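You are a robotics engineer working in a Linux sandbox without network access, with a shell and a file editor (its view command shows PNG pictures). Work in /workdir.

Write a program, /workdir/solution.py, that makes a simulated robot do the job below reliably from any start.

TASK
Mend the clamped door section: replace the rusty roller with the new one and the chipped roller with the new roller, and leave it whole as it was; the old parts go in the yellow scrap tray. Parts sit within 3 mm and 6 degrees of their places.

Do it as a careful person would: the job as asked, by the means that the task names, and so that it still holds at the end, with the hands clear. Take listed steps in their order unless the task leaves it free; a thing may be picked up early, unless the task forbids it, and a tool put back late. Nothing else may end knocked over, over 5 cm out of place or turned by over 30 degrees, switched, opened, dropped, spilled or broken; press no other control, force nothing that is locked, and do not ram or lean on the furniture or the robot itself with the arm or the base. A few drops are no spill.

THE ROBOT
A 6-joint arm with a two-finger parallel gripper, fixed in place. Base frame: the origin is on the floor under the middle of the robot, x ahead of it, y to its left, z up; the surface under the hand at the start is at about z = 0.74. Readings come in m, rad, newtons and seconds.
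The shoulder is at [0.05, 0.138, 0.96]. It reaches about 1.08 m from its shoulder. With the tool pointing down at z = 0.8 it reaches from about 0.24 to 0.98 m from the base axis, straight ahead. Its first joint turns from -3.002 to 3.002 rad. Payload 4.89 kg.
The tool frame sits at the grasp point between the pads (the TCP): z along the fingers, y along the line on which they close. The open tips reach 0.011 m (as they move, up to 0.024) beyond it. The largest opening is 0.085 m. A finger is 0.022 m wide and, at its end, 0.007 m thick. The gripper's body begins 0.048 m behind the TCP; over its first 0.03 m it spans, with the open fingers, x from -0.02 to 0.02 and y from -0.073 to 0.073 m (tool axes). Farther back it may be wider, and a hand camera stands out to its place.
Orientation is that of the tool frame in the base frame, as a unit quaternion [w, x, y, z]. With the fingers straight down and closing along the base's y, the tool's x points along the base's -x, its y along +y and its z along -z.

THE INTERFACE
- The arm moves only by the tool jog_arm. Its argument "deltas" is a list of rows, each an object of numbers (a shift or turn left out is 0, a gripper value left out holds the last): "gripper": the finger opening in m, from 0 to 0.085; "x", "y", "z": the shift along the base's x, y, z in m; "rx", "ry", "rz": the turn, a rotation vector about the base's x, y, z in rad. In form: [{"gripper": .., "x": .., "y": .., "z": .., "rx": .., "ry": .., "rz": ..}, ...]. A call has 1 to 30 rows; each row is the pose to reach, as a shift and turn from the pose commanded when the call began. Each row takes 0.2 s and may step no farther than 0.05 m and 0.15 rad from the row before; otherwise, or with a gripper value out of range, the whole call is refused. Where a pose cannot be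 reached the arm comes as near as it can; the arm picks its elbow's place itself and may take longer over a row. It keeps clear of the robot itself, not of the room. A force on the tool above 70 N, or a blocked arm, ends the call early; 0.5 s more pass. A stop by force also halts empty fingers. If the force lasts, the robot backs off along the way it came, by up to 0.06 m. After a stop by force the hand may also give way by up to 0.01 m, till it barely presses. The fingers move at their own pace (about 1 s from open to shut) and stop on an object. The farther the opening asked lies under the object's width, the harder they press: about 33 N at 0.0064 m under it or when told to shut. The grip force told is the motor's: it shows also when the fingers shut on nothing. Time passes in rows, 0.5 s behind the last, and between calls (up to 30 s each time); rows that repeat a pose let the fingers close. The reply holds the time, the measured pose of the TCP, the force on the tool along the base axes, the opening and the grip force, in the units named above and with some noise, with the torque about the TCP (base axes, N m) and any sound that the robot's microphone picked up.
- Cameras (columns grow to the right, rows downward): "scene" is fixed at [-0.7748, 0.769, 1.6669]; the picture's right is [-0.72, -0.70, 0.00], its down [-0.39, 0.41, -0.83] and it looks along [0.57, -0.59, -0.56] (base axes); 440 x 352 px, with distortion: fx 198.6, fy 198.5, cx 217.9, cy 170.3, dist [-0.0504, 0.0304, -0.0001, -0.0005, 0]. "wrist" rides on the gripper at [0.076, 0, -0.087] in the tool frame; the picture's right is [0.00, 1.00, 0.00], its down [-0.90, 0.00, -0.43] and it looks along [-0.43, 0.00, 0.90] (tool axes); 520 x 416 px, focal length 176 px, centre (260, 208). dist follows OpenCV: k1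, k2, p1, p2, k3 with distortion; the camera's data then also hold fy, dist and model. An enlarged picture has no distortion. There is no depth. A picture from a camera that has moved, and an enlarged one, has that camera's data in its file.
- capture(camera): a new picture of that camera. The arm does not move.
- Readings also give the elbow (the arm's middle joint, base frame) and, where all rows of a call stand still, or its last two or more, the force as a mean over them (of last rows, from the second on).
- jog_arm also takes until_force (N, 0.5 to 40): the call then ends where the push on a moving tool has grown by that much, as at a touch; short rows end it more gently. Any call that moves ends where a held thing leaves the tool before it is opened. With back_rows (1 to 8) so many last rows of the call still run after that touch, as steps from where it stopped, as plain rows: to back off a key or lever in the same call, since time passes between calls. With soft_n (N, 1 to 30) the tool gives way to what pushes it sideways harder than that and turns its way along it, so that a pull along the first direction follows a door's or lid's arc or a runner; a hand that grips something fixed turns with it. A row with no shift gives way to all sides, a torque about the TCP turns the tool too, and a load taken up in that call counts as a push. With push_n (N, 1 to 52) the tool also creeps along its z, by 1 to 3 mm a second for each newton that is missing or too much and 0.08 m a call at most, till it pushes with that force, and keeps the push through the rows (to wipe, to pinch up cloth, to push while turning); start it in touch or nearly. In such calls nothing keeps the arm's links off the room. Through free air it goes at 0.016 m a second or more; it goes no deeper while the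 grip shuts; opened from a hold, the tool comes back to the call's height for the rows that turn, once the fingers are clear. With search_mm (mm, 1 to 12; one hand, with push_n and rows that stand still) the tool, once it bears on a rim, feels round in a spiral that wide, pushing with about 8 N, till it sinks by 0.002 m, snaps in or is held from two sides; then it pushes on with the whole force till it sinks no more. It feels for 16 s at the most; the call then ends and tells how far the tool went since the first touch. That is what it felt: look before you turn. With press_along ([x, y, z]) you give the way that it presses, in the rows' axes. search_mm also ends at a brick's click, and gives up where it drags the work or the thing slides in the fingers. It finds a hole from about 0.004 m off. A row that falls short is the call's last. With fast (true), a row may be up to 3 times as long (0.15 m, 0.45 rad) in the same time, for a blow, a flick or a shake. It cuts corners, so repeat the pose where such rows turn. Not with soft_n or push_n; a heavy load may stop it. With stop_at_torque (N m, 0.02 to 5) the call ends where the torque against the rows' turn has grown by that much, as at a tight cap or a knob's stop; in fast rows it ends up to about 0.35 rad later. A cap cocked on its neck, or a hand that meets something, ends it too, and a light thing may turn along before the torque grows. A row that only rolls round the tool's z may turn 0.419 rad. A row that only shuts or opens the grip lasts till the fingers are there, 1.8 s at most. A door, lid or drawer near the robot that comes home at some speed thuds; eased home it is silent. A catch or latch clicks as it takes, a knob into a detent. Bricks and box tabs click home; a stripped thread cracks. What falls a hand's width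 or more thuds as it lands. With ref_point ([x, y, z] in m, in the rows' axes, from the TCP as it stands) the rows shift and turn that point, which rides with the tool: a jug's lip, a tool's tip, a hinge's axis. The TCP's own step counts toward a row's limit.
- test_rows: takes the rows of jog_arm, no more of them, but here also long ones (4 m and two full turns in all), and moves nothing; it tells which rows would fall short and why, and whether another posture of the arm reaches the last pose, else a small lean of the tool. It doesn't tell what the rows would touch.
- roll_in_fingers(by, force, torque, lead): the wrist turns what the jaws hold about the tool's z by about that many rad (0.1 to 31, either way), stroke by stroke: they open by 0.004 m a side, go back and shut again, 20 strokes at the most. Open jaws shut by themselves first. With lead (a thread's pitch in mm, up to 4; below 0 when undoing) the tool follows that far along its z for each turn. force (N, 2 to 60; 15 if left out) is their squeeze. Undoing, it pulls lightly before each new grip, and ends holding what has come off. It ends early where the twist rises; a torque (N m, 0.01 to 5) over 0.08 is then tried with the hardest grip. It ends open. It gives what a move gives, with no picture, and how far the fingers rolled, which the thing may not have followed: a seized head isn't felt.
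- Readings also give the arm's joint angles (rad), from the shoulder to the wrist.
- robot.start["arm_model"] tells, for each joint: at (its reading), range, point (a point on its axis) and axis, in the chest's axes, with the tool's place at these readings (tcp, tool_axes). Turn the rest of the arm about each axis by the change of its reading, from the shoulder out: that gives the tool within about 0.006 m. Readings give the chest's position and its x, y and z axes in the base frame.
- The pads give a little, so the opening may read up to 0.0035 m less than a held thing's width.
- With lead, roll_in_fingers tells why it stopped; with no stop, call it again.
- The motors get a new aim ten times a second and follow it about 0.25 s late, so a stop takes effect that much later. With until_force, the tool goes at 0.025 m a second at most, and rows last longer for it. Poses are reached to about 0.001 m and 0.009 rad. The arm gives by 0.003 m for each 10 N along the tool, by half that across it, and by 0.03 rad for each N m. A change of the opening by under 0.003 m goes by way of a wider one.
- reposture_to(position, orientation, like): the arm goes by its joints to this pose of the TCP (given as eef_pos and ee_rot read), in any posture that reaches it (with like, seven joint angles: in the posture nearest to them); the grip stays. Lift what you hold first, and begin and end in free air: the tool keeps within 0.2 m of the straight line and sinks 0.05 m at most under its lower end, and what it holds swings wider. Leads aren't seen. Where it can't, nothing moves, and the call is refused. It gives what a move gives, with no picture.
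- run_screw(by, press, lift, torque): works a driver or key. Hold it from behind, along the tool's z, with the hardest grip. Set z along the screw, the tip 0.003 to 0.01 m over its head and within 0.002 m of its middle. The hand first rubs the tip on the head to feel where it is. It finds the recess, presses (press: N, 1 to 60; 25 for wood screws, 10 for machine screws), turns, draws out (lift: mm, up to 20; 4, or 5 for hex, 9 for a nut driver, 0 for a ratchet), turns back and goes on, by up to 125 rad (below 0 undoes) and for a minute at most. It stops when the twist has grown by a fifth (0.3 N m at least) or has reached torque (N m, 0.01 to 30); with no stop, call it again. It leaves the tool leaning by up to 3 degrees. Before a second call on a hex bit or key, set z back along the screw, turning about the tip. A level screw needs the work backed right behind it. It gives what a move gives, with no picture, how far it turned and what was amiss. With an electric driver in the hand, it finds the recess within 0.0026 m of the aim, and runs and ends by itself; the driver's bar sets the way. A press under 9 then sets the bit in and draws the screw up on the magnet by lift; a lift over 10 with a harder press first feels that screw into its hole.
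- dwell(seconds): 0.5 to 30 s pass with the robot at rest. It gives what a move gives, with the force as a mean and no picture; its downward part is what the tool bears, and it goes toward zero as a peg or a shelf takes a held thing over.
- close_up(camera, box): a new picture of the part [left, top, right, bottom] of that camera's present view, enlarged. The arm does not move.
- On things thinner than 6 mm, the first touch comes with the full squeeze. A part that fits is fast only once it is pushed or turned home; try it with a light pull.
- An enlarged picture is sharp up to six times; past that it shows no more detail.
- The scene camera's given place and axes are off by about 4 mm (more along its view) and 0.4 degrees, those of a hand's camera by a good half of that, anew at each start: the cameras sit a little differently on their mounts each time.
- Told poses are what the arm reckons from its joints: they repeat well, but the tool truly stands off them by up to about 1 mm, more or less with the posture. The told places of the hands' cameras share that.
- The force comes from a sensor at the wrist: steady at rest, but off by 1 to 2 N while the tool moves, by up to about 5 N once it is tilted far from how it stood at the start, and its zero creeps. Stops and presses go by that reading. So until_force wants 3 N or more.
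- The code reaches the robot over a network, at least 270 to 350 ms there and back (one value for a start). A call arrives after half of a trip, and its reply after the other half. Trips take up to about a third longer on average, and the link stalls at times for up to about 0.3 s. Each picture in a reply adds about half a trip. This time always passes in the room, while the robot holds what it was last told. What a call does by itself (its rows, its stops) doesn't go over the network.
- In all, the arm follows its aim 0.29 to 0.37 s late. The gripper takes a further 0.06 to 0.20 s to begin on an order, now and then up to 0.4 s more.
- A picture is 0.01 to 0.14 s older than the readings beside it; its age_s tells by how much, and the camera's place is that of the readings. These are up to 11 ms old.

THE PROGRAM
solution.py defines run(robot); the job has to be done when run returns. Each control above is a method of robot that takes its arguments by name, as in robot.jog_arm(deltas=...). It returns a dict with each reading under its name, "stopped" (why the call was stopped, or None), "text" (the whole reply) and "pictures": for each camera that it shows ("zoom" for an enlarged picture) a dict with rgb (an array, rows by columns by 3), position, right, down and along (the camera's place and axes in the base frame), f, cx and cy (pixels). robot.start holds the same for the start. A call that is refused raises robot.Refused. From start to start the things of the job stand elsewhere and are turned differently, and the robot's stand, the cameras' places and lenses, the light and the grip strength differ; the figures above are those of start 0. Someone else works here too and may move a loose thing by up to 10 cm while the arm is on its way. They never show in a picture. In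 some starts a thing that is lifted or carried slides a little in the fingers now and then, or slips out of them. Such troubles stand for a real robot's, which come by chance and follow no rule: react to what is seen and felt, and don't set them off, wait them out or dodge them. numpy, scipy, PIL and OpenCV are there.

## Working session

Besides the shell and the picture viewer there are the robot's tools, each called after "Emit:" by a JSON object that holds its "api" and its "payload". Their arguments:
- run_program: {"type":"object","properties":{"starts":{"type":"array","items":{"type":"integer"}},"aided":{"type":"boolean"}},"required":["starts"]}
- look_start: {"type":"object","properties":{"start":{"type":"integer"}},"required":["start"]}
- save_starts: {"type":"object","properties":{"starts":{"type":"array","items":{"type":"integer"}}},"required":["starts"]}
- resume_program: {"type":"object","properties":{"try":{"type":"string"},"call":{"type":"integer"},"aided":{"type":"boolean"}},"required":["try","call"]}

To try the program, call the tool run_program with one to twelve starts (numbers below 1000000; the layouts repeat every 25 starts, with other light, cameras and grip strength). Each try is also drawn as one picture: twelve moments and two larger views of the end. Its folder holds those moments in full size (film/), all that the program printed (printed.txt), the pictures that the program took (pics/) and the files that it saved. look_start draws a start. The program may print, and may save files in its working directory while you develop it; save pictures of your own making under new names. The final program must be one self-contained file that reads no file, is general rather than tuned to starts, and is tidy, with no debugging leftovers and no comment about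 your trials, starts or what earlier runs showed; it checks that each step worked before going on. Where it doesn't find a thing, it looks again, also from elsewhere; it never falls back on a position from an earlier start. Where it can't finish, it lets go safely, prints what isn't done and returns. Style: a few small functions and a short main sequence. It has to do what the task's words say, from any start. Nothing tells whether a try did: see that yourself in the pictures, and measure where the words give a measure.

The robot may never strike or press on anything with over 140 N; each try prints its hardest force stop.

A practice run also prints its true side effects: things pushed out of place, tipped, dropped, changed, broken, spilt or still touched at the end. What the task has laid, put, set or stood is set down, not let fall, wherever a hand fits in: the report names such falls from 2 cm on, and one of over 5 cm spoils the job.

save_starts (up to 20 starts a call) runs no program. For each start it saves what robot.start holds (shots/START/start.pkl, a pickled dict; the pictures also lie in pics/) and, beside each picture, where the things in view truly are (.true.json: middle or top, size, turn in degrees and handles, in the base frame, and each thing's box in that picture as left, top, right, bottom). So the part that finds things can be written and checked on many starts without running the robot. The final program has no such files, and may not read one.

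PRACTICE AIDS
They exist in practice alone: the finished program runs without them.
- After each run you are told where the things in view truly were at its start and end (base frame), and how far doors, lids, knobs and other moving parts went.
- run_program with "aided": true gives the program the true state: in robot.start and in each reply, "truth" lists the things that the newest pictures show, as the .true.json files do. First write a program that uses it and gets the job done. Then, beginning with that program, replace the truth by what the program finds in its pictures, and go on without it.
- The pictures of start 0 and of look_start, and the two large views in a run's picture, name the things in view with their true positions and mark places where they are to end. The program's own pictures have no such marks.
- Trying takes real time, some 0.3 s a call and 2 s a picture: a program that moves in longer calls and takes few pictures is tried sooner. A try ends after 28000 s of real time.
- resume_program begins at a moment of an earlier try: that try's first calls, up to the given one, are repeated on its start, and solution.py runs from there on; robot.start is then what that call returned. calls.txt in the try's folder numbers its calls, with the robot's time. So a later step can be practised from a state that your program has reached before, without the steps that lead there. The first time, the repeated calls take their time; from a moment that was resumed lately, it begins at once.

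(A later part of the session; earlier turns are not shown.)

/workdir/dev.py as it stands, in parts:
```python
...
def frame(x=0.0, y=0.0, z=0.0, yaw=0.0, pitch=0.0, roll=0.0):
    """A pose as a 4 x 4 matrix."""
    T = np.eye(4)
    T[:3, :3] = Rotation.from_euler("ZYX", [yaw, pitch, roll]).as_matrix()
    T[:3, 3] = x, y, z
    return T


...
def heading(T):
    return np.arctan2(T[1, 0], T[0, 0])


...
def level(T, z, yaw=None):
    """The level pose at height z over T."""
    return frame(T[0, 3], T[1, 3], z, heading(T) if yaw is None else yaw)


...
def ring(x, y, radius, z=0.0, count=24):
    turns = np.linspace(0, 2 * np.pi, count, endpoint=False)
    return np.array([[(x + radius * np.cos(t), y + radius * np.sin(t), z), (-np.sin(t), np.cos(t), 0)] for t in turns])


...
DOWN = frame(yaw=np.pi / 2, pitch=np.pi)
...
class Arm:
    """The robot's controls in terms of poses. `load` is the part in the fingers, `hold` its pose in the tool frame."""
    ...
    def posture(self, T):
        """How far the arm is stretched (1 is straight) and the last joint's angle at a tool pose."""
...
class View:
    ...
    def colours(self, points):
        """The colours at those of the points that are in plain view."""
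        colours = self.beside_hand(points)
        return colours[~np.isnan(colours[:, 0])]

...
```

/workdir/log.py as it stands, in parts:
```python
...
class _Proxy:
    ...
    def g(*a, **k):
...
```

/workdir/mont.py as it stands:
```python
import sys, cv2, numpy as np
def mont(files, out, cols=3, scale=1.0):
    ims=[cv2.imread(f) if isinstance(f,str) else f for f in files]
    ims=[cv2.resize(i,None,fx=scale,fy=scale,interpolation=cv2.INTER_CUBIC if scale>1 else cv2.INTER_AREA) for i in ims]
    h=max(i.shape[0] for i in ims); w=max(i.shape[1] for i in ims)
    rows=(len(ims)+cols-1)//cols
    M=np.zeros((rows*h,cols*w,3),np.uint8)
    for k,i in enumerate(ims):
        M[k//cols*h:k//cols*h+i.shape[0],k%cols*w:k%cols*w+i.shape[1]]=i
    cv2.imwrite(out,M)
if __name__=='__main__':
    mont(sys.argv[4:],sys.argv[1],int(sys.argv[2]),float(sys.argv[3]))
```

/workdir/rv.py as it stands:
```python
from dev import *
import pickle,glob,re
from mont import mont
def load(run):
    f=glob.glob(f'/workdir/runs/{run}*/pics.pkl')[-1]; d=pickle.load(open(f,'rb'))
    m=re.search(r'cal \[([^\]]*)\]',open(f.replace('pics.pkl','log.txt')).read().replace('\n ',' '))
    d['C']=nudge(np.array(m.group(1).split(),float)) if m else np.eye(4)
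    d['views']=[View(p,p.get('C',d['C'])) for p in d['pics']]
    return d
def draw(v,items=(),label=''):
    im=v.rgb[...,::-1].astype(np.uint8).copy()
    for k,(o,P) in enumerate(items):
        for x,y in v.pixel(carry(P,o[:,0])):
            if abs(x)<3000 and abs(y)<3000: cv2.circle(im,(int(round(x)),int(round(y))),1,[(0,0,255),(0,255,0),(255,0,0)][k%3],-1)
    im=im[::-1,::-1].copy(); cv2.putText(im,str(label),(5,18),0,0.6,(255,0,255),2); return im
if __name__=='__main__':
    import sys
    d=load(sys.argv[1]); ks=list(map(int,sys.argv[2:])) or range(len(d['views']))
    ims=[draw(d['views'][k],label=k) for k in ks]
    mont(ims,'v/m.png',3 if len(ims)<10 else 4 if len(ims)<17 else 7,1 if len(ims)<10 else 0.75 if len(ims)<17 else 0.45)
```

Emit:
{"api": "run_program", "payload": {"starts": [154,155,156,157,158,159,161,162,163,164,165,166], "aided": true}}

```text
start 154: the program ran to its end; ended at 589 s after 275 calls; force stops 0; side effects: none; picture: runs/028_start154/film.png
truly, at the start (base frame, m): new roller middle [0.307, 0.488, 0.749], turned 160.0 degrees; new roller middle [0.582, 0.343, 0.749], turned 106.0 degrees; cover strip middle [0.605, 0.506, 0.799], turned -45.0 degrees; rusty roller middle [0.48, 0.615, 0.777], turned -45.0 degrees; chipped roller middle [0.714, 0.381, 0.777], turned -45.0 degrees; yellow scrap tray top [0.802, 0.268, 0.744], turned -50.0 degrees
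truly, at the end (base frame, m): new roller middle [0.481, 0.615, 0.777], turned -45.0 degrees; new roller middle [0.714, 0.382, 0.777], turned -45.0 degrees; cover strip middle [0.605, 0.506, 0.799], turned -45.0 degrees; rusty roller middle [0.826, 0.289, 0.753], turned -51.0 degrees; chipped roller middle [0.778, 0.249, 0.753], turned -51.0 degrees; yellow scrap tray top [0.802, 0.268, 0.744], turned -50.0 degrees; new roller wheel middle [0.471, 0.605, 0.777], turned to 24.5 degrees (shut 0.0, open 360.0); leaflet middle [0.795, 0.746, 0.875], turned -39.0 degrees; end block middle [0.29, 0.849, 0.752], turned -42.0 degrees; grease tub middle [0.481, 0.962, 0.775], turned -33.0 degrees; new roller wheel middle [0.704, 0.373, 0.777], turned to 20.3 degrees (shut 0.0, open 360.0); axle cap middle [0.308, 0.916, 0.747], turned -45.0 degrees
truly, parts that move: chipped roller wheel turns from 0 (shut) to 360 (open) degrees: 0 at the start, 0 to 0 on the way, 0 at the end; new roller wheel turns from 0 (shut) to 360 (open) degrees: 0 at the start, -0.1 to 24.5 on the way, 24.5 at the end; rusty roller wheel turns from 0 (shut) to 360 (open) degrees: 0 at the start, 0 to 0 on the way, -0 at the end; new roller wheel turns from 0 (shut) to 360 (open) degrees: 0 at the start, 0 to 0 on the way, 0 at the end; new roller wheel turns from 0 (shut) to 360 (open) degrees: 0 at the start, 0 to 0 on the way, 0 at the end; new roller wheel turns from 0 (shut) to 360 (open) degrees: 24.5 at the start, 24.5 to 24.5 on the way, 24.5 at the end; new roller wheel turns from 0 (shut) to 360 (open) degrees: 24.5 at the start, 24.5 to 24.5 on the way, 24.5 at the end; new roller wheel turns from 0 (shut) to 360 (open) degrees: 20.5 at the start, 20.5 to 20.5 on the way, 20.5 at the end
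The door section is mended.

start 155: the program ran to its end; ended at 576 s after 257 calls; force stops 0; side effects: none; picture: runs/028_start155/film.png
truly, at the start (base frame, m): new roller middle [0.375, 0.719, 0.749], turned -152.0 degrees; new roller middle [0.495, 0.712, 0.749], turned 150.0 degrees; cover strip middle [0.605, 0.435, 0.799], turned -45.0 degrees; rusty roller middle [0.48, 0.544, 0.777], turned -45.0 degrees; chipped roller middle [0.714, 0.311, 0.777], turned -45.0 degrees; yellow scrap tray top [0.899, 0.233, 0.744], turned -6.0 degrees; chipped roller wheel middle [0.704, 0.301, 0.777], turned to 0.0 degrees (shut 0.0, open 360.0)
truly, at the end (base frame, m): new roller middle [0.714, 0.311, 0.777], turned -45.0 degrees; new roller middle [0.481, 0.544, 0.777], turned -45.0 degrees; cover strip middle [0.605, 0.435, 0.799], turned -45.0 degrees; rusty roller middle [0.905, 0.267, 0.753], turned -6.0 degrees; chipped roller middle [0.897, 0.203, 0.753], turned -6.0 degrees; yellow scrap tray top [0.899, 0.233, 0.744], turned -6.0 degrees; new roller wheel middle [0.471, 0.535, 0.777], turned to 21.8 degrees (shut 0.0, open 360.0); leaflet middle [0.747, 0.577, 0.875], turned -36.0 degrees; end block middle [0.29, 0.779, 0.752], turned -42.0 degrees; grease tub middle [0.481, 0.891, 0.775], turned -33.0 degrees; new roller wheel middle [0.704, 0.302, 0.777], turned to 24.1 degrees (shut 0.0, open 360.0); axle cap middle [0.308, 0.845, 0.747], turned -45.0 degrees
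truly, parts that move: chipped roller wheel turns from 0 (shut) to 360 (open) degrees: 0 at the start, 0 to 0 on the way, 0 at the end; rusty roller wheel turns from 0 (shut) to 360 (open) degrees: 0 at the start, 0 to 0 on the way, -0 at the end; new roller wheel turns from 0 (shut) to 360 (open) degrees: 0 at the start, -0.4 to 24.1 on the way, 21.8 at the end; new roller wheel turns from 0 (shut) to 360 (open) degrees: 0 at the start, 0 to 0 on the way, 0 at the end; new roller wheel turns from 0 (shut) to 360 (open) degrees: 0 at the start, 0 to 0 on the way, 0 at the end; new roller wheel turns from 0 (shut) to 360 (open) degrees: -0.4 at the start, -0.4 to -0.4 on the way, -0.4 at the end; new roller wheel turns from 0 (shut) to 360 (open) degrees: 21.8 at the start, 21.8 to 21.8 on the way, 21.8 at the end; new roller wheel turns from 0 (shut) to 360 (open) degrees: 24.1 at the start, 24.1 to 24.1 on the way, 24.1 at the end
Miss: the new roller is not where it was
Miss: the new roller is not where it was
The door section is mended.

start 156: the program ran to its end; ended at 529 s after 244 calls; force stops 0; side effects: none; picture: runs/028_start156/film.png
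truly, at the start (base frame, m): new roller middle [0.383, 0.43, 0.749], turned 9.0 degrees; new roller middle [0.676, 0.606, 0.749], turned 110.0 degrees; cover strip middle [0.605, 0.506, 0.799], turned -45.0 degrees; rusty roller middle [0.48, 0.615, 0.777], turned -45.0 degrees; chipped roller middle [0.714, 0.381, 0.777], turned -45.0 degrees; yellow scrap tray top [0.865, 0.315, 0.744], turned -45.0 degrees; rusty roller wheel middle [0.471, 0.605, 0.777], turned to 0.0 degrees (shut 0.0, open 360.0)
truly, at the end (base frame, m): new roller middle [0.714, 0.382, 0.777], turned -45.0 degrees; new roller middle [0.481, 0.615, 0.777], turned -45.0 degrees; cover strip middle [0.605, 0.506, 0.799], turned -45.0 degrees; rusty roller middle [0.888, 0.339, 0.753], turned -45.0 degrees; chipped roller middle [0.842, 0.294, 0.753], turned -45.0 degrees; yellow scrap tray top [0.865, 0.315, 0.744], turned -45.0 degrees; new roller wheel middle [0.471, 0.605, 0.777], turned to 20.4 degrees (shut 0.0, open 360.0); leaflet middle [0.812, 0.685, 0.875], turned -46.0 degrees; end block middle [0.29, 0.849, 0.752], turned -42.0 degrees; grease tub middle [0.481, 0.962, 0.775], turned -33.0 degrees; new roller wheel middle [0.704, 0.373, 0.777], turned to -0.0 degrees (shut 0.0, open 360.0); axle cap middle [0.308, 0.916, 0.747], turned -45.0 degrees
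truly, parts that move: rusty roller wheel turns from 0 (shut) to 360 (open) degrees: 0 at the start, 0 to 0 on the way, -0 at the end; new roller wheel turns from 0 (shut) to 360 (open) degrees: 0 at the start, 0 to 20.4 on the way, 20.4 at the end; chipped roller wheel turns from 0 (shut) to 360 (open) degrees: 0 at the start, 0 to 0 on the way, 0 at the end; new roller wheel turns from 0 (shut) to 360 (open) degrees: 15.4 at the start, 15.4 to 15.4 on the way, 15.4 at the end; new roller wheel turns from 0 (shut) to 360 (open) degrees: 0 at the start, 0 to 0 on the way, 0 at the end; new roller wheel turns from 0 (shut) to 360 (open) degrees: 20.4 at the start, 20.4 to 20.4 on the way, 20.4 at the end; new roller wheel turns from 0 (shut) to 360 (open) degrees: 0 at the start, 0 to 0 on the way, 0 at the end; new roller wheel turns from 0 (shut) to 360 (open) degrees: -0 at the start, -0 to -0 on the way, -0 at the end
The door section is mended.

start 157: the program ran to its end; ended at 355 s after 167 calls; force stops 0; side effects: none; picture: runs/028_start157/film.png
truly, at the start (base frame, m): new roller middle [0.637, 0.699, 0.749], turned 26.0 degrees; new roller middle [0.573, 0.448, 0.749], turned -21.0 degrees; cover strip middle [0.746, 0.435, 0.799], turned -45.0 degrees; rusty roller middle [0.622, 0.544, 0.777], turned -45.0 degrees; chipped roller middle [0.855, 0.311, 0.777], turned -45.0 degrees; yellow scrap tray top [0.964, 0.204, 0.744], turned -54.0 degrees
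truly, at the end (base frame, m): new roller middle [0.637, 0.699, 0.749], turned 26.0 degrees; new roller middle [0.573, 0.448, 0.749], turned -21.0 degrees; push rivet middle [0.526, 0.555, 0.746], turned 62.0 degrees; push rivet middle [0.863, 0.318, 0.784], turned -45.0 degrees; cover strip middle [0.584, 0.273, 0.747], turned -45.0 degrees; rusty roller middle [0.622, 0.544, 0.777], turned -45.0 degrees; chipped roller middle [0.855, 0.311, 0.777], turned -45.0 degrees; yellow scrap tray top [0.964, 0.204, 0.744], turned -54.0 degrees; rusty roller wheel middle [0.612, 0.535, 0.777], turned to 0.0 degrees (shut 0.0, open 360.0); new roller wheel middle [0.568, 0.436, 0.749], turned to 0.0 degrees (shut 0.0, open 360.0); new roller wheel middle [0.643, 0.687, 0.749], turned to 0.0 degrees (shut 0.0, open 360.0); leaflet middle [0.961, 0.618, 0.875], turned -46.0 degrees; end block middle [0.432, 0.779, 0.752], turned -42.0 degrees; chipped roller wheel middle [0.846, 0.301, 0.777], turned to 0.0 degrees (shut 0.0, open 360.0); grease tub middle [0.622, 0.891, 0.775], turned -33.0 degrees
truly, parts that move: rusty roller wheel turns from 0 (shut) to 360 (open) degrees: 0 at the start, 0 to 0 on the way, 0 at the end; chipped roller wheel turns from 0 (shut) to 360 (open) degrees: 0 at the start, 0 to 0 on the way, 0 at the end; new roller wheel turns from 0 (shut) to 360 (open) degrees: 0 at the start, 0 to 0 on the way, 0 at the end; new roller wheel turns from 0 (shut) to 360 (open) degrees: 0 at the start, 0 to 0 on the way, 0 at the end; new roller wheel turns from 0 (shut) to 360 (open) degrees: 0 at the start, 0 to 0 on the way, 0 at the end
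Miss: the cover strip slipped out of the fingers
Miss: the rivet slipped out of the fingers
Miss: the rivet is not in the fingers
Miss: the rivet is not in the fingers
Miss: the rivet is not in the fingers
Miss: the rivet is not in the fingers
Miss: the rivet is not in the fingers
Not done: draw the rusty roller's rivet; put the rusty roller in the tray; slide a new roller in; push its rivet home; draw the chipped roller's rivet; put the chipped roller in the tray; slide a new roller in; push its rivet home; put the cover strip back

start 158: the program ran to its end; ended at 552 s after 255 calls; force stops 0; side effects: none; picture: runs/028_start158/film.png
truly, at the start (base frame, m): new roller middle [0.664, 0.73, 0.749], turned 86.0 degrees; new roller middle [0.479, 0.479, 0.749], turned -166.0 degrees; cover strip middle [0.675, 0.506, 0.799], turned -45.0 degrees; rusty roller middle [0.551, 0.615, 0.777], turned -45.0 degrees; chipped roller middle [0.784, 0.382, 0.777], turned -45.0 degrees; yellow scrap tray top [0.998, 0.354, 0.744], turned -34.0 degrees; new roller wheel middle [0.476, 0.492, 0.749], turned to 0.0 degrees (shut 0.0, open 360.0); rusty roller wheel middle [0.541, 0.605, 0.777], turned to 0.0 degrees (shut 0.0, open 360.0)
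truly, at the end (base frame, m): new roller middle [0.552, 0.615, 0.777], turned -45.0 degrees; new roller middle [0.785, 0.382, 0.777], turned -45.0 degrees; cover strip middle [0.675, 0.506, 0.799], turned -45.0 degrees; rusty roller middle [1.012, 0.371, 0.753], turned -35.0 degrees; chipped roller middle [0.981, 0.326, 0.753], turned -34.0 degrees; yellow scrap tray top [0.998, 0.353, 0.744], turned -34.0 degrees; new roller wheel middle [0.542, 0.605, 0.777], turned to 9.5 degrees (shut 0.0, open 360.0); leaflet middle [0.879, 0.734, 0.875], turned -42.0 degrees; end block middle [0.361, 0.85, 0.752], turned -42.0 degrees; grease tub middle [0.551, 0.962, 0.775], turned -33.0 degrees; new roller wheel middle [0.775, 0.372, 0.777], turned to 26.7 degrees (shut 0.0, open 360.0); axle cap middle [0.378, 0.916, 0.747], turned -45.0 degrees
truly, parts that move: new roller wheel turns from 0 (shut) to 360 (open) degrees: 0 at the start, 0 to 26.8 on the way, 26.7 at the end; rusty roller wheel turns from 0 (shut) to 360 (open) degrees: 0 at the start, 0 to 0.6 on the way, 0.6 at the end; chipped roller wheel turns from 0 (shut) to 360 (open) degrees: 0 at the start, 0 to 0 on the way, -0 at the end; new roller wheel turns from 0 (shut) to 360 (open) degrees: 0 at the start, 0 to 0 on the way, 0 at the end; new roller wheel turns from 0 (shut) to 360 (open) degrees: 0 at the start, 0 to 0 on the way, -0 at the end; new roller wheel turns from 0 (shut) to 360 (open) degrees: -0 at the start, -0 to -0 on the way, -0 at the end; new roller wheel turns from 0 (shut) to 360 (open) degrees: 9.3 at the start, 9.3 to 9.3 on the way, 9.3 at the end; new roller wheel turns from 0 (shut) to 360 (open) degrees: 9.5 at the start, 9.5 to 9.5 on the way, 9.5 at the end
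Miss: the new roller is not where it was
The door section is mended.

start 159: the program ran to its end; ended at 519 s after 232 calls; force stops 0; side effects: none; picture: runs/028_start159/film.png
truly, at the start (base frame, m): new roller middle [0.4, 0.931, 0.749], turned -40.0 degrees; new roller middle [0.484, 0.788, 0.749], turned 47.0 degrees; cover strip middle [0.605, 0.576, 0.799], turned -45.0 degrees; chipped roller middle [0.714, 0.452, 0.777], turned -45.0 degrees; yellow scrap tray top [0.849, 0.288, 0.744], turned -65.0 degrees; chipped roller wheel middle [0.704, 0.443, 0.777], turned to 0.0 degrees (shut 0.0, open 360.0); yellow scrap tray middle [0.849, 0.288, 0.755], turned -65.0 degrees
truly, at the end (base frame, m): new roller middle [0.714, 0.452, 0.777], turned -45.0 degrees; new roller middle [0.481, 0.686, 0.777], turned -45.0 degrees; cover strip middle [0.605, 0.576, 0.799], turned -45.0 degrees; rusty roller middle [0.879, 0.301, 0.753], turned -66.0 degrees; chipped roller middle [0.821, 0.275, 0.753], turned -66.0 degrees; yellow scrap tray top [0.849, 0.288, 0.744], turned -65.0 degrees; new roller wheel middle [0.471, 0.676, 0.777], turned to -9.2 degrees (shut 0.0, open 360.0); end block middle [0.29, 0.92, 0.752], turned -42.0 degrees; leaflet middle [0.83, 0.759, 0.875], turned -48.0 degrees; grease tub middle [0.481, 1.032, 0.775], turned -33.0 degrees; new roller wheel middle [0.704, 0.443, 0.777], turned to 33.1 degrees (shut 0.0, open 360.0); axle cap middle [0.308, 0.986, 0.747], turned -45.0 degrees
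truly, parts that move: chipped roller wheel turns from 0 (shut) to 360 (open) degrees: 0 at the start, 0 to 0 on the way, 0 at the end; rusty roller wheel turns from 0 (shut) to 360 (open) degrees: 0 at the start, 0 to 0 on the way, -0 at the end; new roller wheel turns from 0 (shut) to 360 (open) degrees: 0 at the start, -9.2 to 33.1 on the way, -9.2 at the end; new roller wheel turns from 0 (shut) to 360 (open) degrees: 0 at the start, 0 to 0 on the way, 0 at the end; new roller wheel turns from 0 (shut) to 360 (open) degrees: 0 at the start, 0 to 0 on the way, 0 at the end; new roller wheel turns from 0 (shut) to 360 (open) degrees: -8.4 at the start, -8.4 to -8.4 on the way, -8.4 at the end; new roller wheel turns from 0 (shut) to 360 (open) degrees: -9.2 at the start, -9.2 to -9.2 on the way, -9.2 at the end; new roller wheel turns from 0 (shut) to 360 (open) degrees: 33.1 at the start, 33.1 to 33.1 on the way, 33.1 at the end
Miss: the new roller slipped out of the fingers
The door section is mended.

start 161: the program ran to its end; ended at 1211 s after 457 calls; force stops 0; side effects: none; picture: runs/028_start161/film.png
truly, at the start (base frame, m): new roller middle [0.716, -0.117, 0.749], turned 15.0 degrees; new roller middle [0.823, -0.049, 0.749], turned 77.0 degrees; cover strip middle [0.585, -0.32, 0.799], turned -90.0 degrees; rusty roller middle [0.574, -0.155, 0.777], turned -90.0 degrees; chipped roller middle [0.574, -0.485, 0.777], turned -90.0 degrees; yellow scrap tray top [0.515, -0.673, 0.744], turned -115.0 degrees; rusty roller wheel middle [0.561, -0.155, 0.777], turned to 0.0 degrees (shut 0.0, open 360.0); end block middle [0.606, 0.145, 0.752], turned -87.0 degrees; axle cap middle [0.665, 0.18, 0.747], turned -90.0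 degrees; spacer ring middle [0.598, 0.205, 0.744], turned -90.0 degrees; side plate middle [0.526, 0.255, 0.751], turned -90.0 degrees; grease tub middle [0.82, 0.09, 0.775], turned -78.0 degrees; plate rest middle [0.526, 0.255, 0.745], turned -90.0 degrees; knurled nut middle [0.674, 0.238, 0.746], turned -90.0 degrees; grooved wheel middle [0.608, 0.27, 0.746], turned -90.0 degrees
truly, at the end (base frame, m): new roller middle [0.575, -0.155, 0.777], turned -90.0 degrees; new roller middle [0.575, -0.485, 0.777], turned -90.0 degrees; push rivet middle [0.585, -0.155, 0.784], turned -90.0 degrees; push rivet middle [0.585, -0.485, 0.784], turned -90.0 degrees; cover strip middle [0.353, -0.31, 0.747], turned -90.0 degrees; rusty roller middle [0.544, -0.687, 0.753], turned -115.0 degrees; chipped roller middle [0.486, -0.66, 0.753], turned -115.0 degrees; yellow scrap tray top [0.515, -0.673, 0.744], turned -115.0 degrees; new roller wheel middle [0.561, -0.155, 0.777], turned to 10.2 degrees (shut 0.0, open 360.0); new roller wheel middle [0.561, -0.485, 0.777], turned to 9.5 degrees (shut 0.0, open 360.0)
truly, parts that move: rusty roller wheel turns from 0 (shut) to 360 (open) degrees: 0 at the start, 0 to 0 on the way, 0 at the end; chipped roller wheel turns from 0 (shut) to 360 (open) degrees: 0 at the start, 0 to 0 on the way, 0 at the end; new roller wheel turns from 0 (shut) to 360 (open) degrees: 0 at the start, 0 to 10.2 on the way, 9.5 at the end; new roller wheel turns from 0 (shut) to 360 (open) degrees: 0 at the start, 0 to 0 on the way, 0 at the end; new roller wheel turns from 0 (shut) to 360 (open) degrees: 0 at the start, 0 to 0 on the way, 0 at the end; new roller wheel turns from 0 (shut) to 360 (open) degrees: 10.2 at the start, 10.2 to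 10.2 on the way, 10.2 at the end; new roller wheel turns from 0 (shut) to 360 (open) degrees: 9.5 at the start, 9.5 to 9.5 on the way, 9.5 at the end
Miss: the cover strip did not snap home
Miss: the cover strip did not snap home
Miss: the cover strip did not snap home
Miss: the cover strip did not snap home
Miss: the cover strip did not snap home
Miss: the cover strip did not snap home
Not done: put the cover strip back

start 162: the program ran to its end; ended at 516 s after 241 calls; force stops 0; side effects: none; picture: runs/028_start162/film.png
truly, at the start (base frame, m): new roller middle [0.586, 0.736, 0.749], turned -12.0 degrees; new roller middle [0.478, 0.523, 0.749], turned -8.0 degrees; cover strip middle [0.64, 0.541, 0.799], turned -45.0 degrees; rusty roller middle [0.516, 0.65, 0.777], turned -45.0 degrees; chipped roller middle [0.749, 0.417, 0.777], turned -45.0 degrees; yellow scrap tray top [0.862, 0.33, 0.744], turned -41.0 degrees; new roller wheel middle [0.476, 0.51, 0.749], turned to 0.0 degrees (shut 0.0, open 360.0); rusty roller wheel middle [0.506, 0.641, 0.777], turned to 0.0 degrees (shut 0.0, open 360.0)
truly, at the end (base frame, m): new roller middle [0.516, 0.65, 0.777], turned -44.0 degrees; new roller middle [0.75, 0.416, 0.777], turned -44.0 degrees; cover strip middle [0.64, 0.541, 0.799], turned -45.0 degrees; rusty roller middle [0.885, 0.354, 0.753], turned -41.0 degrees; chipped roller middle [0.842, 0.306, 0.753], turned -41.0 degrees; yellow scrap tray top [0.862, 0.33, 0.744], turned -41.0 degrees; new roller wheel middle [0.74, 0.407, 0.777], turned to 0.2 degrees (shut 0.0, open 360.0); rusty roller wheel middle [0.876, 0.344, 0.753], turned to 0.0 degrees (shut 0.0, open 360.0); chipped roller wheel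 middle [0.833, 0.295, 0.753], turned to 0.0 degrees (shut 0.0, open 360.0); yellow scrap tray middle [0.862, 0.33, 0.755], turned -41.0 degrees; leaflet middle [0.797, 0.767, 0.875], turned -39.0 degrees; new roller wheel middle [0.507, 0.64, 0.777], turned to 1.0 degrees (shut 0.0, open 360.0)
truly, parts that move: new roller wheel turns from 0 (shut) to 360 (open) degrees: 0 at the start, 0 to 0.2 on the way, 0.2 at the end; rusty roller wheel turns from 0 (shut) to 360 (open) degrees: 0 at the start, 0 to 0 on the way, 0 at the end; chipped roller wheel turns from 0 (shut) to 360 (open) degrees: 0 at the start, 0 to 0 on the way, 0 at the end; new roller wheel turns from 0 (shut) to 360 (open) degrees: 0 at the start, 0 to 0 on the way, 0 at the end; new roller wheel turns from 0 (shut) to 360 (open) degrees: 0 at the start, 0 to 0 on the way, 0 at the end; new roller wheel turns from 0 (shut) to 360 (open) degrees: -0.1 at the start, -0.1 to -0.1 on the way, -0.1 at the end; new roller wheel turns from 0 (shut) to 360 (open) degrees: -0.1 at the start, -0.1 to -0.1 on the way, -0.1 at the end; new roller wheel turns from 0 (shut) to 360 (open) degrees: 1 at the start, 1 to 1 on the way, 1 at the end
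The door section is mended.

start 163: the program ran to its end; ended at 519 s after 238 calls; force stops 0; side effects: none; picture: runs/028_start163/film.png
truly, at the start (base frame, m): new roller middle [0.438, 0.792, 0.749], turned -75.0 degrees; new roller middle [0.379, 0.466, 0.749], turned -32.0 degrees; cover strip middle [0.605, 0.435, 0.799], turned -45.0 degrees; chipped roller middle [0.714, 0.311, 0.777], turned -45.0 degrees; yellow scrap tray top [0.881, 0.251, 0.744], turned -43.0 degrees; chipped roller wheel middle [0.704, 0.301, 0.777], turned to 0.0 degrees (shut 0.0, open 360.0)
truly, at the end (base frame, m): new roller middle [0.48, 0.545, 0.777], turned -45.0 degrees; new roller middle [0.714, 0.311, 0.777], turned -45.0 degrees; cover strip middle [0.605, 0.435, 0.799], turned -45.0 degrees; rusty roller middle [0.904, 0.276, 0.753], turned -43.0 degrees; chipped roller middle [0.86, 0.23, 0.753], turned -43.0 degrees; yellow scrap tray top [0.881, 0.251, 0.744], turned -43.0 degrees; new roller wheel middle [0.471, 0.535, 0.777], turned to -0.7 degrees (shut 0.0, open 360.0); leaflet middle [0.795, 0.593, 0.875], turned -39.0 degrees; end block middle [0.29, 0.779, 0.752], turned -42.0 degrees; grease tub middle [0.481, 0.891, 0.775], turned -33.0 degrees; new roller wheel middle [0.704, 0.302, 0.777], turned to -0.2 degrees (shut 0.0, open 360.0); axle cap middle [0.308, 0.845, 0.747], turned -45.0 degrees
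truly, parts that move: chipped roller wheel turns from 0 (shut) to 360 (open) degrees: 0 at the start, 0 to 0 on the way, 0 at the end; rusty roller wheel turns from 0 (shut) to 360 (open) degrees: 0 at the start, 0 to 0 on the way, 0 at the end; new roller wheel turns from 0 (shut) to 360 (open) degrees: 0 at the start, -0.8 to 0 on the way, -0.7 at the end; new roller wheel turns from 0 (shut) to 360 (open) degrees: 0 at the start, 0 to 0 on the way, 0 at the end; new roller wheel turns from 0 (shut) to 360 (open) degrees: 0 at the start, 0 to 0 on the way, 0 at the end; new roller wheel turns from 0 (shut) to 360 (open) degrees: -0.8 at the start, -0.8 to -0.8 on the way, -0.8 at the end; new roller wheel turns from 0 (shut) to 360 (open) degrees: -0.7 at the start, -0.7 to -0.7 on the way, -0.7 at the end; new roller wheel turns from 0 (shut) to 360 (open) degrees: -0.2 at the start, -0.2 to -0.2 on the way, -0.2 at the end
The door section is mended.

start 164: the program ran to its end; ended at 496 s after 231 calls; force stops 0; side effects: none; picture: runs/028_start164/film.png
truly, at the start (base frame, m): new roller middle [0.599, 0.579, 0.749], turned 161.0 degrees; new roller middle [0.552, 0.696, 0.749], turned -127.0 degrees; cover strip middle [0.64, 0.4, 0.799], turned -45.0 degrees; rusty roller middle [0.516, 0.509, 0.777], turned -45.0 degrees; chipped roller middle [0.749, 0.276, 0.777], turned -45.0 degrees; yellow scrap tray top [0.787, 0.105, 0.744], turned -48.0 degrees; rusty roller wheel middle [0.506, 0.499, 0.777], turned to 0.0 degrees (shut 0.0, open 360.0); chipped roller wheel middle [0.74, 0.266, 0.777], turned to 0.0 degrees (shut 0.0, open 360.0)
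truly, at the end (base frame, m): new roller middle [0.749, 0.276, 0.777], turned -45.0 degrees; new roller middle [0.515, 0.509, 0.777], turned -45.0 degrees; cover strip middle [0.64, 0.4, 0.799], turned -45.0 degrees; rusty roller middle [0.811, 0.128, 0.753], turned -48.0 degrees; chipped roller middle [0.764, 0.085, 0.753], turned -48.0 degrees; yellow scrap tray top [0.787, 0.105, 0.744], turned -48.0 degrees; new roller wheel middle [0.506, 0.5, 0.777], turned to -10.9 degrees (shut 0.0, open 360.0); end block middle [0.325, 0.744, 0.752], turned -42.0 degrees; grease tub middle [0.516, 0.856, 0.775], turned -33.0 degrees; new roller wheel middle [0.74, 0.267, 0.777], turned to 21.8 degrees (shut 0.0, open 360.0); axle cap middle [0.343, 0.81, 0.747], turned -45.0 degrees
truly, parts that move: rusty roller wheel turns from 0 (shut) to 360 (open) degrees: 0 at the start, 0 to 0 on the way, -0 at the end; chipped roller wheel turns from 0 (shut) to 360 (open) degrees: 0 at the start, 0 to 0 on the way, 0 at the end; new roller wheel turns from 0 (shut) to 360 (open) degrees: 0 at the start, 0 to 0 on the way, 0 at the end; new roller wheel turns from 0 (shut) to 360 (open) degrees: 0 at the start, 0 to 0 on the way, 0 at the end; new roller wheel turns from 0 (shut) to 360 (open) degrees: 0 at the start, -10.9 to 21.8 on the way, -10.9 at the end; new roller wheel turns from 0 (shut) to 360 (open) degrees: -10.8 at the start, -10.8 to -10.8 on the way, -10.8 at the end; new roller wheel turns from 0 (shut) to 360 (open) degrees: -10.9 at the start, -10.9 to -10.9 on the way, -10.9 at the end; new roller wheel turns from 0 (shut) to 360 (open) degrees: 21.8 at the start, 21.8 to 21.8 on the way, 21.8 at the end
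The door section is mended.

start 165: the program ran to its end; ended at 538 s after 235 calls; force stops 0; side effects: none; picture: runs/028_start165/film.png
truly, at the start (base frame, m): new roller middle [0.481, 0.797, 0.749], turned 109.0 degrees; new roller middle [0.633, 0.682, 0.749], turned -164.0 degrees; cover strip middle [0.711, 0.47, 0.799], turned -45.0 degrees; rusty roller middle [0.587, 0.579, 0.777], turned -45.0 degrees; chipped roller middle [0.82, 0.346, 0.777], turned -45.0 degrees; yellow scrap tray top [0.89, 0.162, 0.744], turned -33.0 degrees; rusty roller wheel middle [0.577, 0.57, 0.777], turned to 0.0 degrees (shut 0.0, open 360.0)
truly, at the end (base frame, m): new roller middle [0.82, 0.346, 0.777], turned -45.0 degrees; new roller middle [0.587, 0.58, 0.777], turned -45.0 degrees; cover strip middle [0.711, 0.47, 0.799], turned -45.0 degrees; rusty roller middle [0.909, 0.19, 0.753], turned -33.0 degrees; chipped roller middle [0.872, 0.134, 0.753], turned -32.0 degrees; yellow scrap tray top [0.89, 0.162, 0.744], turned -33.0 degrees; new roller wheel middle [0.811, 0.337, 0.777], turned to 6.8 degrees (shut 0.0, open 360.0); rusty roller wheel middle [0.901, 0.178, 0.753], turned to 0.0 degrees (shut 0.0, open 360.0); yellow scrap tray middle [0.89, 0.162, 0.755], turned -33.0 degrees; chipped roller wheel middle [0.865, 0.122, 0.753], turned to 0.0 degrees (shut 0.0, open 360.0); leaflet middle [0.941, 0.629, 0.875], turned -40.0 degrees; new roller wheel middle [0.577, 0.57, 0.777], turned to 30.1 degrees (shut 0.0, open 360.0)
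truly, parts that move: rusty roller wheel turns from 0 (shut) to 360 (open) degrees: 0 at the start, 0 to 0 on the way, 0 at the end; chipped roller wheel turns from 0 (shut) to 360 (open) degrees: 0 at the start, 0 to 0 on the way, 0 at the end; new roller wheel turns from 0 (shut) to 360 (open) degrees: 0 at the start, -0.1 to 30.2 on the way, 6.8 at the end; new roller wheel turns from 0 (shut) to 360 (open) degrees: 0 at the start, 0 to 0 on the way, 0 at the end; new roller wheel turns from 0 (shut) to 360 (open) degrees: 0 at the start, 0 to 0 on the way, 0 at the end; new roller wheel turns from 0 (shut) to 360 (open) degrees: 30.2 at the start, 30.2 to 30.2 on the way, 30.2 at the end; new roller wheel turns from 0 (shut) to 360 (open) degrees: 30.1 at the start, 30.1 to 30.1 on the way, 30.1 at the end; new roller wheel turns from 0 (shut) to 360 (open) degrees: 6.8 at the start, 6.8 to 6.8 on the way, 6.8 at the end
The door section is mended.

start 166: the program ran to its end; ended at 522 s after 235 calls; force stops 0; side effects: none; picture: runs/028_start166/film.png
truly, at the start (base frame, m): new roller middle [0.322, 0.693, 0.749], turned -110.0 degrees; new roller middle [0.501, 0.688, 0.749], turned -91.0 degrees; cover strip middle [0.569, 0.4, 0.799], turned -45.0 degrees; rusty roller middle [0.445, 0.509, 0.777], turned -45.0 degrees; chipped roller middle [0.678, 0.275, 0.777], turned -45.0 degrees; yellow scrap tray top [0.889, 0.198, 0.744], turned -25.0 degrees; chipped roller wheel middle [0.669, 0.266, 0.777], turned to 0.0 degrees (shut 0.0, open 360.0); rusty roller wheel middle [0.436, 0.499, 0.777], turned to 0.0 degrees (shut 0.0, open 360.0)
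truly, at the end (base frame, m): new roller middle [0.679, 0.276, 0.777], turned -45.0 degrees; new roller middle [0.445, 0.509, 0.777], turned -45.0 degrees; cover strip middle [0.569, 0.4, 0.799], turned -45.0 degrees; rusty roller middle [0.904, 0.23, 0.753], turned -26.0 degrees; chipped roller middle [0.876, 0.172, 0.753], turned -26.0 degrees; yellow scrap tray top [0.889, 0.198, 0.744], turned -25.0 degrees; new roller wheel middle [0.435, 0.5, 0.777], turned to -2.8 degrees (shut 0.0, open 360.0); end block middle [0.255, 0.743, 0.752], turned -42.0 degrees; grease tub middle [0.445, 0.856, 0.775], turned -33.0 degrees; new roller wheel middle [0.669, 0.266, 0.777], turned to -3.3 degrees (shut 0.0, open 360.0); leaflet middle [0.812, 0.642, 0.875], turned -44.0 degrees; axle cap middle [0.272, 0.81, 0.747], turned -45.0 degrees
truly, parts that move: chipped roller wheel turns from 0 (shut) to 360 (open) degrees: 0 at the start, 0 to 0 on the way, 0 at the end; rusty roller wheel turns from 0 (shut) to 360 (open) degrees: 0 at the start, 0 to 0 on the way, 0 at the end; new roller wheel turns from 0 (shut) to 360 (open) degrees: 0 at the start, -2.8 to 0.1 on the way, -2.8 at the end; new roller wheel turns from 0 (shut) to 360 (open) degrees: 0 at the start, 0 to 0.1 on the way, 0.1 at the end; new roller wheel turns from 0 (shut) to 360 (open) degrees: 0 at the start, 0 to 0 on the way, 0 at the end; new roller wheel turns from 0 (shut) to 360 (open) degrees: -2.7 at the start, -2.7 to -2.7 on the way, -2.7 at the end; new roller wheel turns from 0 (shut) to 360 (open) degrees: -2.8 at the start, -2.8 to -2.8 on the way, -2.8 at the end; new roller wheel turns from 0 (shut) to 360 (open) degrees: 0.1 at the start, 0.1 to 0.1 on the way, 0.1 at the end
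The door section is mended.
```

```bash
cd /workdir && grep -n "cal \|door moved\|< measure\|> calibrate\|< calibrate" runs/028_start161/log.txt | head -8 | cut -c1-170; awk '/^> refit_strip/{c++} c==1' runs/028_start161/log.txt | cut -c1-210 | head -50
```

```text
19:  > calibrate (-0.3251 -0.0589 0.7700 y0.0)
30:  cal [-0.0027  0.001   0.0011  0.0009 -0.0039 -0.0012]
31:  < calibrate (-0.3214 -0.0578 0.7700 y0.0)
41:  door moved by (0.0038 0.0010 0.7920 y-0.2)
42:  < measure [(0.0000 0.0000 0.7920 y0.0) [. .]]
403:    < measure [(0.0093 -0.2302 0.7540 y0.3) [. .]]
455:    < measure [(0.0028 -0.2316 0.7525 y0.1) [. .]]
526:    < measure [(-0.0035 -0.2324 0.7540 y0.3) [. .]]
> refit_strip
  > take_strip
    > measure cover strip (0.0003 -0.2299 0.7540 y-0.0)
      #212 t466 jog 4 (0.1650 0.0000 0.8919 y-0.1) lean0 F(-0.4 0.1 0.6) w0.0276  
      #213 t468 jog 7 (0.1803 -0.2305 0.8542 y-0.1) lean0 F(-0.7 0.7 0.9) w0.0276  
      #214 pic41
      #215 pic42
      < best_fit [(-0.1637 -0.2319 0.7540 y1.2) .]
      < best_fit [(0.1802 -0.2294 0.7540 y0.3) 0.9708]
      < fit [(0.0093 -0.2302 0.7540 y0.3) 0.9025]
    < measure [(0.0093 -0.2302 0.7540 y0.3) [. .]]
    > take cover strip(0.0093 -0.2302 0.7540 y0.3) rel[0.    0.    0.012]lean0
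      #216 t473 jog 14 (0.0089 -0.2301 0.8522 y90.0) lean0 F(0.0 1.0 0.5) w0.0377  
      #217 t475 jog 3 (0.0094 -0.2300 0.8007 y90.3) lean0 F(-0.4 -0.2 1.1) w0.0377  
      #218 t478 jog 13 until_force=6 (0.0095 -0.2300 0.7658 y90.3) lean0 F(-1.0 0.6 0.5) w0.0377  
      #219 t480 jog 3 (0.0095 -0.2301 0.7658 y90.3) lean0 F(-1.2 0.8 0.5) w0.0240  
    #220 t483 jog 8 until_force=35 (0.0091 -0.2301 0.7859 y90.3) lean0 F(-0.3 0.7 0.2) w0.0240  
  #221 t485 jog 5 (0.0091 -0.2300 0.8523 y90.3) lean0 F(-0.2 0.2 -0.2) w0.0240  
  #222 t489 jog 13 (0.0002 -0.0001 0.8521 y90.3) lean0 F(-0.4 -0.5 -0.2) w0.0240  
  #223 t490 jog 2 (0.0002 0.0000 0.8381 y89.8) lean0 F(0.0 0.2 0.3) w0.0240  
  #224 pic43 cover s(-0.0085 -0.0001 0.8190 y-0.0)t0
  HELD cover strip [-0.0084 -0.0002 -0.0003] tilt 0 want 0
  #225 t493 jog 16 until_force=12 (0.0001 0.0001 0.8290 y89.8) lean0 F(-0.7 0.7 1.7) w0.0240 stopped in row 9: the force on the tool changed  
  #226 t511 jog 3 push_n=12 search_mm=5 press_along=[0.0, 0.0, -1.0] (0.0055 -0.0018 0.8281 y89.8) lean0 F(-0.5 4.1 7.7) w0.0240  EXTRA {'the tool went since the first touch': [-0.0019, -0.0052, -0.0007]}
  #227 t512 jog 3 (0.0044 -0.0046 0.8495 y89.8) lean0 F(-0.5 0.9 0.4) w0.0240  
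  #228 t514 jog 2 (-0.0003 -0.0024 0.8493 y90.4) lean1 F(0.2 0.1 0.3) w0.0240  
  #229 t515 jog 2 (-0.0003 -0.0024 0.8356 y90.4) lean1 F(-0.2 -0.1 0.4) w0.0240  
  #230 pic44 cover s(-0.0095 -0.0021 0.8170 y-0.0)t1
  HELD cover strip [-0.0089  0.0005  0.0002] tilt 1 want 0
  #231 t518 jog 16 until_force=12 (0.0001 -0.0021 0.8281 y90.3) lean1 F(-0.4 0.8 1.8) w0.0240 stopped in row 8: the force on the tool changed  
  #232 t536 jog 3 push_n=12 search_mm=5 press_along=[0.0, 0.0, -1.0] (0.0052 -0.0047 0.8276 y90.3) lean0 F(0.4 3.1 7.8) w0.0240  EXTRA {'the tool went since the first touch': [-0.0024, -0.005, -0.0007]}
  #233 t537 jog 3 (0.0043 -0.0061 0.8483 y90.4) lean1 F(0.0 0.7 -0.3) w0.0240  
  #234 t538 jog 2 (-0.0003 -0.0013 0.8479 y89.8) lean1 F(0.4 0.3 0.6) w0.0240  
  #235 t540 jog 2 (-0.0000 -0.0012 0.8341 y89.8) lean1 F(-1.0 0.7 0.6) w0.0240  
  #236 pic45 cover s(-0.0095 -0.0011 0.8170 y-0.0)t0
  HELD cover strip [-0.0092  0.0002  0.0017] tilt 0 want 0
  #237 t543 jog 16 until_force=12 (0.0001 -0.0013 0.8276 y89.8) lean1 F(0.0 0.7 1.6) w0.0240 stopped in row 8: the force on the tool changed  
  #238 t560 jog 3 push_n=12 search_mm=5 press_along=[0.0, 0.0, -1.0] (0.0053 -0.0037 0.8271 y89.8) lean0 F(-1.3 4.5 7.4) w0.0240  EXTRA {'the tool went since the first touch': [-0.0024, -0.0052, -0.0006]}
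! refit_strip Miss('the cover strip did not snap home')
#239 t562 jog 3 (0.0046 -0.0055 0.8483 y89.8) lean1 F(-0.7 0.5 -0.1) w0.0240  
```

```bash
cd /workdir && ls shots | tr '\n' ' '; python3 - <<'E'
from rv import *
import types,os
st=pickle.load(open([f'shots/{k}/start.pkl' for k in (161,136,111,11) if os.path.exists(f'shots/{k}/start.pkl')][0],'rb'))
arm=Arm(types.SimpleNamespace(start=st)); print(arm.root,arm.offset,arm.span,arm.wrist,arm.hand)
d=load('028_start161'); D=d['D']; print(D[:3,3],np.degrees(heading(D)))
for x in (-0.18,0,0.18):
  place=level(D@frame(x,-0.23),0.754)
  print([tuple(np.round(arm.posture(place @ frame(roll=lean) @ frame(z=0.1 / np.cos(lean)) @ DOWN),2)) for lean in (-0.3,0,0.3,0.6)])
E
```

```text
0 1 10 11 12 13 14 15 16 17 18 19 2 20 21 22 23 24 3 4 5 6 7 8 9 [6.010e-02 1.000e-04 9.599e-01] 0.13394905 0.8170130654735003 0.09991167577206117 0.24209717761411204
[ 0.5850762  -0.31953818  0.        ] -89.99681846384918
[(np.float64(0.41), np.float64(-0.64)), (np.float64(0.29), np.float64(-0.87)), (np.float64(0.18), np.float64(-1.21)), (np.float64(0.14), np.float64(-2.01))]
[(np.float64(0.51), np.float64(-0.92)), (np.float64(0.42), np.float64(-1.14)), (np.float64(0.34), np.float64(-1.39)), (np.float64(0.28), np.float64(-1.74))]
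[(np.float64(0.67), np.float64(-1.09)), (np.float64(0.59), np.float64(-1.27)), (np.float64(0.53), np.float64(-1.45)), (np.float64(0.49), np.float64(-1.68))]
```

```bash
cd /workdir && grep -n -B6 -A3 "! park_rivet Miss('the rivet slipped" runs/028_start157/log.txt | cut -c1-180; grep -l "push ri.*t8[01]" runs/*/log.txt; grep -h -o "#[0-9]* pic[0-9]*.*push ri[^ ]* [^ ]* [^ ]* [^ ]*t8[01]" runs/*/log.txt | cut -c1-140 | head; ls x*.py
```

```text
218-      #132 t285 jog 13 until_force=6 (-0.1652 -0.0001 0.8186 y0.0) lean0 F(0.8 0.4 -0.4) w0.0281  
219-      #133 t287 jog 3 (-0.1651 -0.0001 0.8187 y0.0) lean0 F(1.4 0.3 0.1) w0.0140  
220-    #134 t290 jog 9 until_force=35 (-0.1651 -0.0002 0.8487 y0.0) lean0 F(0.3 0.3 -0.3) w0.0140  heard: pop 
221-    #135 t291 jog 2 (-0.1650 -0.0004 0.8664 y0.0) lean0 F(0.1 0.4 -0.9) w0.0140  
222-    #136 t294 jog 9 (-0.3021 -0.0600 0.8667 y-0.5) lean0 F(0.5 0.1 -0.5) w0.0000 stopped in row 9: the held thing left the tool;  
223-  ! move_rivet Miss('the rivet slipped out of the fingers')
224:! park_rivet Miss('the rivet slipped out of the fingers')
225-#137 t296 jog 3 (-0.3020 -0.0600 0.8667 y-0.5) lean0 F(0.4 -0.2 -0.4) w0.0140  
226-> park_rivet
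227-  > move_rivet (-0.1650 0.0000 0.8030 y-0.0) (-0.3030 -0.0600 0.7810 y-0.1) 5
runs/021_start141/log.txt
#47 pic12 push ri(-0.2713 -0.1482 0.7460 y-45.0)t81
x0.py
x1.py
x2.py
```

```bash
cd /workdir && python3 rv.py 021_start141 10 11 12 && sed -n '/^def run/,$p' x1.py | head -50; python3 -c "
import pickle
d=pickle.load(open('runs/021_start141/pics.pkl','rb'))
print([t for t in d['pics'][12]['truth'] if 'rivet' in t['name']])"
```

```text
def run(robot):
    arm, site = setup(robot); D = site.door
    park_strip(arm, site)
    for end, x in zip(site.ends, (-0.2, 0.1)):
        take(arm, replace(RIVET, pose=end.rivet_seat), RIVET_GRIP, last_look=False)
        pull(arm, frame(z=0.03) @ arm.aim, 0.004)
        travel(arm, level(D @ frame(x, -0.11), CLEAR + 0.015) @ DOWN, CLEAR + 0.015)
        drop(arm, -0.02 * D[:3, 0])
        P = level(D @ frame(x - 0.03, -0.11), 0.747)
        arm.rise(CLEAR + 0.04); arm.hover(P, 0.29); arm.zoom(P, 0.2)
        t = min((t for t in arm.robot.capture(camera='wrist')['truth'] if t['name'] == 'push rivet'), key=lambda t: np.linalg.norm(t['centre'] - P[:3, 3]))
        print(t)
        P = frame(*t['centre'], heading(D)); arm.hover(P, 0.08); arm.zoom(P, 0.04)
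    end = site.ends[0]; roller = end.worn
    take(arm, roller, WHEEL_GRIP, last_look=False)
    pull(arm, end.pocket @ frame(y=-0.045) @ inv(arm.hold), 0.003)
    set_down(arm, level(D @ frame(0.0, -0.12), 0.759))
    for roller in (end.worn, end.new):
        if roller is end.new:
            take_loose_roller(arm, site, roller, end.pocket); set_down(arm, level(D @ frame(-0.1, -0.12), 0.759))
        locate(arm, D, roller)
        grip = frame(0, -0.012, -0.007, roll=0.75) @ frame(z=0.019) @ DOWN
        take(arm, roller, grip, last_look=False)
        arm.rise(CLEAR)
        goal = level(roller.pose, 0.74 + 0.0225) @ frame(roll=-np.pi / 2)
        set_down(arm, goal)
        arm.go(frame(z=0.1) @ arm.aim)
        P = level(goal @ frame(z=-0.0095), 0.765, heading(D))
        arm.go(P @ frame(roll=0.3) @ frame(z=0.1) @ DOWN); arm.zoom(P, 0.05)
        arm.go(P @ frame(roll=-0.7) @ frame(z=0.12) @ DOWN); arm.zoom(P, 0.05)
        arm.rise(CLEAR + 0.04)
[{'name': 'push rivet', 'centre': [0.272, 0.486, 0.746], 'size': [0.014, 0.014, 0.037], 'yaw': -90.0, 'tilt': 81, 'foot_top_z': [0.733, 0.758]}, {'name': 'push rivet', 'centre': [0.686, 0.283, 0.784], 'size': [0.014, 0.014, 0.037], 'yaw': -45.0, 'tilt': 0, 'foot_top_z': [0.766, 0.803]}]
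```

View /workdir/v/m.png

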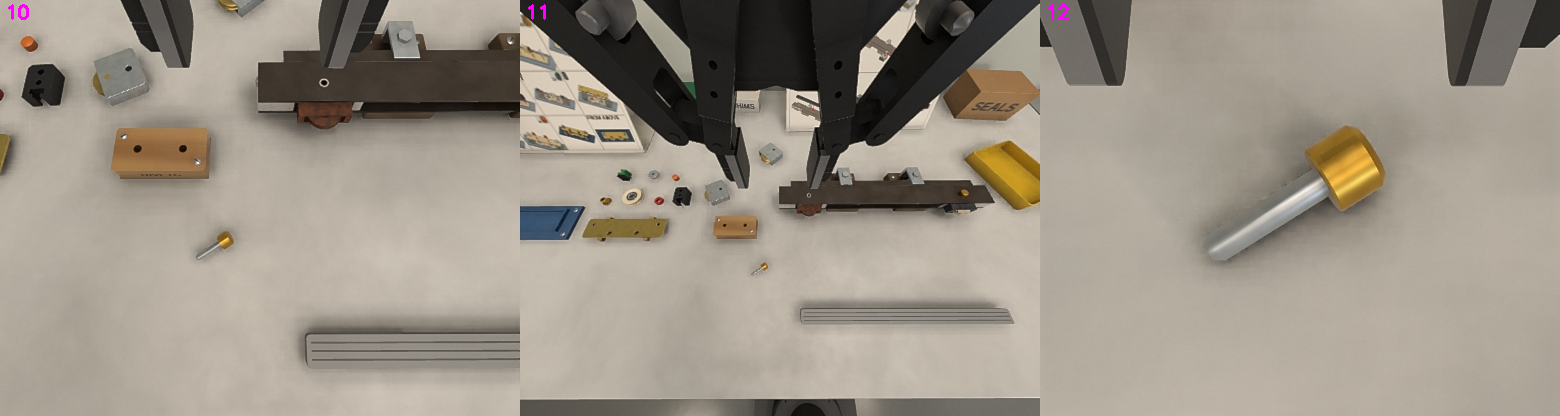

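```bash
cd /workdir && cat > t19.py <<'E'
from rv import *
import os
for f in sorted(glob.glob('runs/02[78]_start*')):
    d=load(os.path.basename(f)); H=[];B=[];G=[]
    for p,v in zip(d['pics'],d['views']):
        for t in p['truth'] or []:
            if t['name']=='push rivet' and t.get('tilt')==0 and not p['load']:
                c=np.array(t['centre'])+[0,0,0.016]
                if v.camera[2,3]-c[2]<0.25: continue
                col=v.colours(c+ring(0,0,0.004)[:,0])
                if len(col)==24 and np.median(col[:,0]/(col[:,2]+1))>1.6:
                    H.append(col)
                    if abs(c[2]-0.778)<0.004:
                        col=v.colours(c+ring(0,0,0.016,-0.008)[:,0]); B.append(col)
                    G.append(np.median(v.rgb,(0,1)))
    if H:
        H=np.vstack(H)+1;B=np.vstack(B)+1; g=np.median(G,0)
        print(f[-3:],'head',np.median(H,0).round(),'g/b',np.percentile(H[:,1]/H[:,2],[5,50]).round(2),'r/g',np.percentile(H[:,0]/H[:,1],[5,95]).round(2),'block g/b',np.percentile(B[:,1]/B[:,2],[50,80]).round(2),'bench',g.round())
E
python3 t19.py
```

```text
145 head [136. 109.  44.] g/b [2.08 2.58] r/g [1.2  1.27] block g/b [1.49 1.56] bench [170. 174. 171.]
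146 head [121.  96.  38.] g/b [2.   2.54] r/g [1.11 1.31] block g/b [1.51 1.55] bench [154. 156. 154.]
147 head [135. 100.  34.] g/b [2.34 3.02] r/g [1.18 1.37] block g/b [1.72 1.77] bench [177. 171. 153.]
148 head [159. 125.  44.] g/b [1.77 2.76] r/g [1.   1.31] block g/b [1.63 1.68] bench [199. 200. 186.]
149 head [138. 115.  43.] g/b [2.03 2.65] r/g [1.17 1.24] block g/b [1.49 1.55] bench [153. 164. 164.]
150 head [149. 116.  43.] g/b [2.13 2.68] r/g [1.23 1.31] block g/b [1.52 1.57] bench [183. 183. 179.]
151 head [138.  98.  31.] g/b [2.36 3.14] r/g [1.35 1.49] block g/b [1.71 1.78] bench [176. 160. 140.]
152 head [123.  93.  30.] g/b [2.02 3.03] r/g [1.15 1.36] block g/b [1.7  1.75] bench [159. 152. 138.]
153 head [126.  96.  34.] g/b [2.21 2.95] r/g [1.29 1.38] block g/b [1.67 1.71] bench [158. 153. 141.]
185 head [121.  95.  35.] g/b [2.18 2.72] r/g [1.23 1.3 ] block g/b [1.57 1.6 ] bench [161. 165. 162.]
154 head [138. 109.  41.] g/b [2.09 2.71] r/g [1.15 1.3 ] block g/b [1.57 1.6 ] bench [166. 170. 164.]
155 head [146. 107.  42.] g/b [1.88 2.8 ] r/g [1.11 1.42] block g/b [1.74 1.8 ] bench [174. 162. 142.]
156 head [137. 109.  40.] g/b [2.05 2.73] r/g [1.13 1.29] block g/b [1.59 1.65] bench [166. 171. 162.]
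158 head [134. 103.  33.] g/b [2.46 3.15] r/g [1.25 1.34] block g/b [1.75 1.81] bench [173. 169. 149.]
159 head [150. 110.  38.] g/b [2.22 2.91] r/g [1.26 1.4 ] block g/b [1.66 1.74] bench [176. 166. 148.]
161 head [116.  92.  32.] g/b [1.72 2.84] r/g [1.03 1.29] block g/b [1.54 1.58] bench [152. 153. 151.]
162 head [144. 113.  42.] g/b [2.23 2.76] r/g [1.17 1.31] block g/b [1.6  1.63] bench [194. 197. 186.]
163 head [142. 111.  39.] g/b [1.78 2.95] r/g [1.05 1.32] block g/b [1.68 1.72] bench [166. 166. 152.]
164 head [139. 105.  38.] g/b [2.04 2.92] r/g [1.09 1.42] block g/b [1.7  1.74] bench [186. 178. 162.]
165 head [140. 109.  41.] g/b [1.92 2.65] r/g [1.06 1.31] block g/b [1.5  1.53] bench [170. 173. 173.]
166 head [136. 107.  46.] g/b [1.84 2.41] r/g [1.05 1.34] block g/b [1.52 1.56] bench [172. 176. 172.]
```

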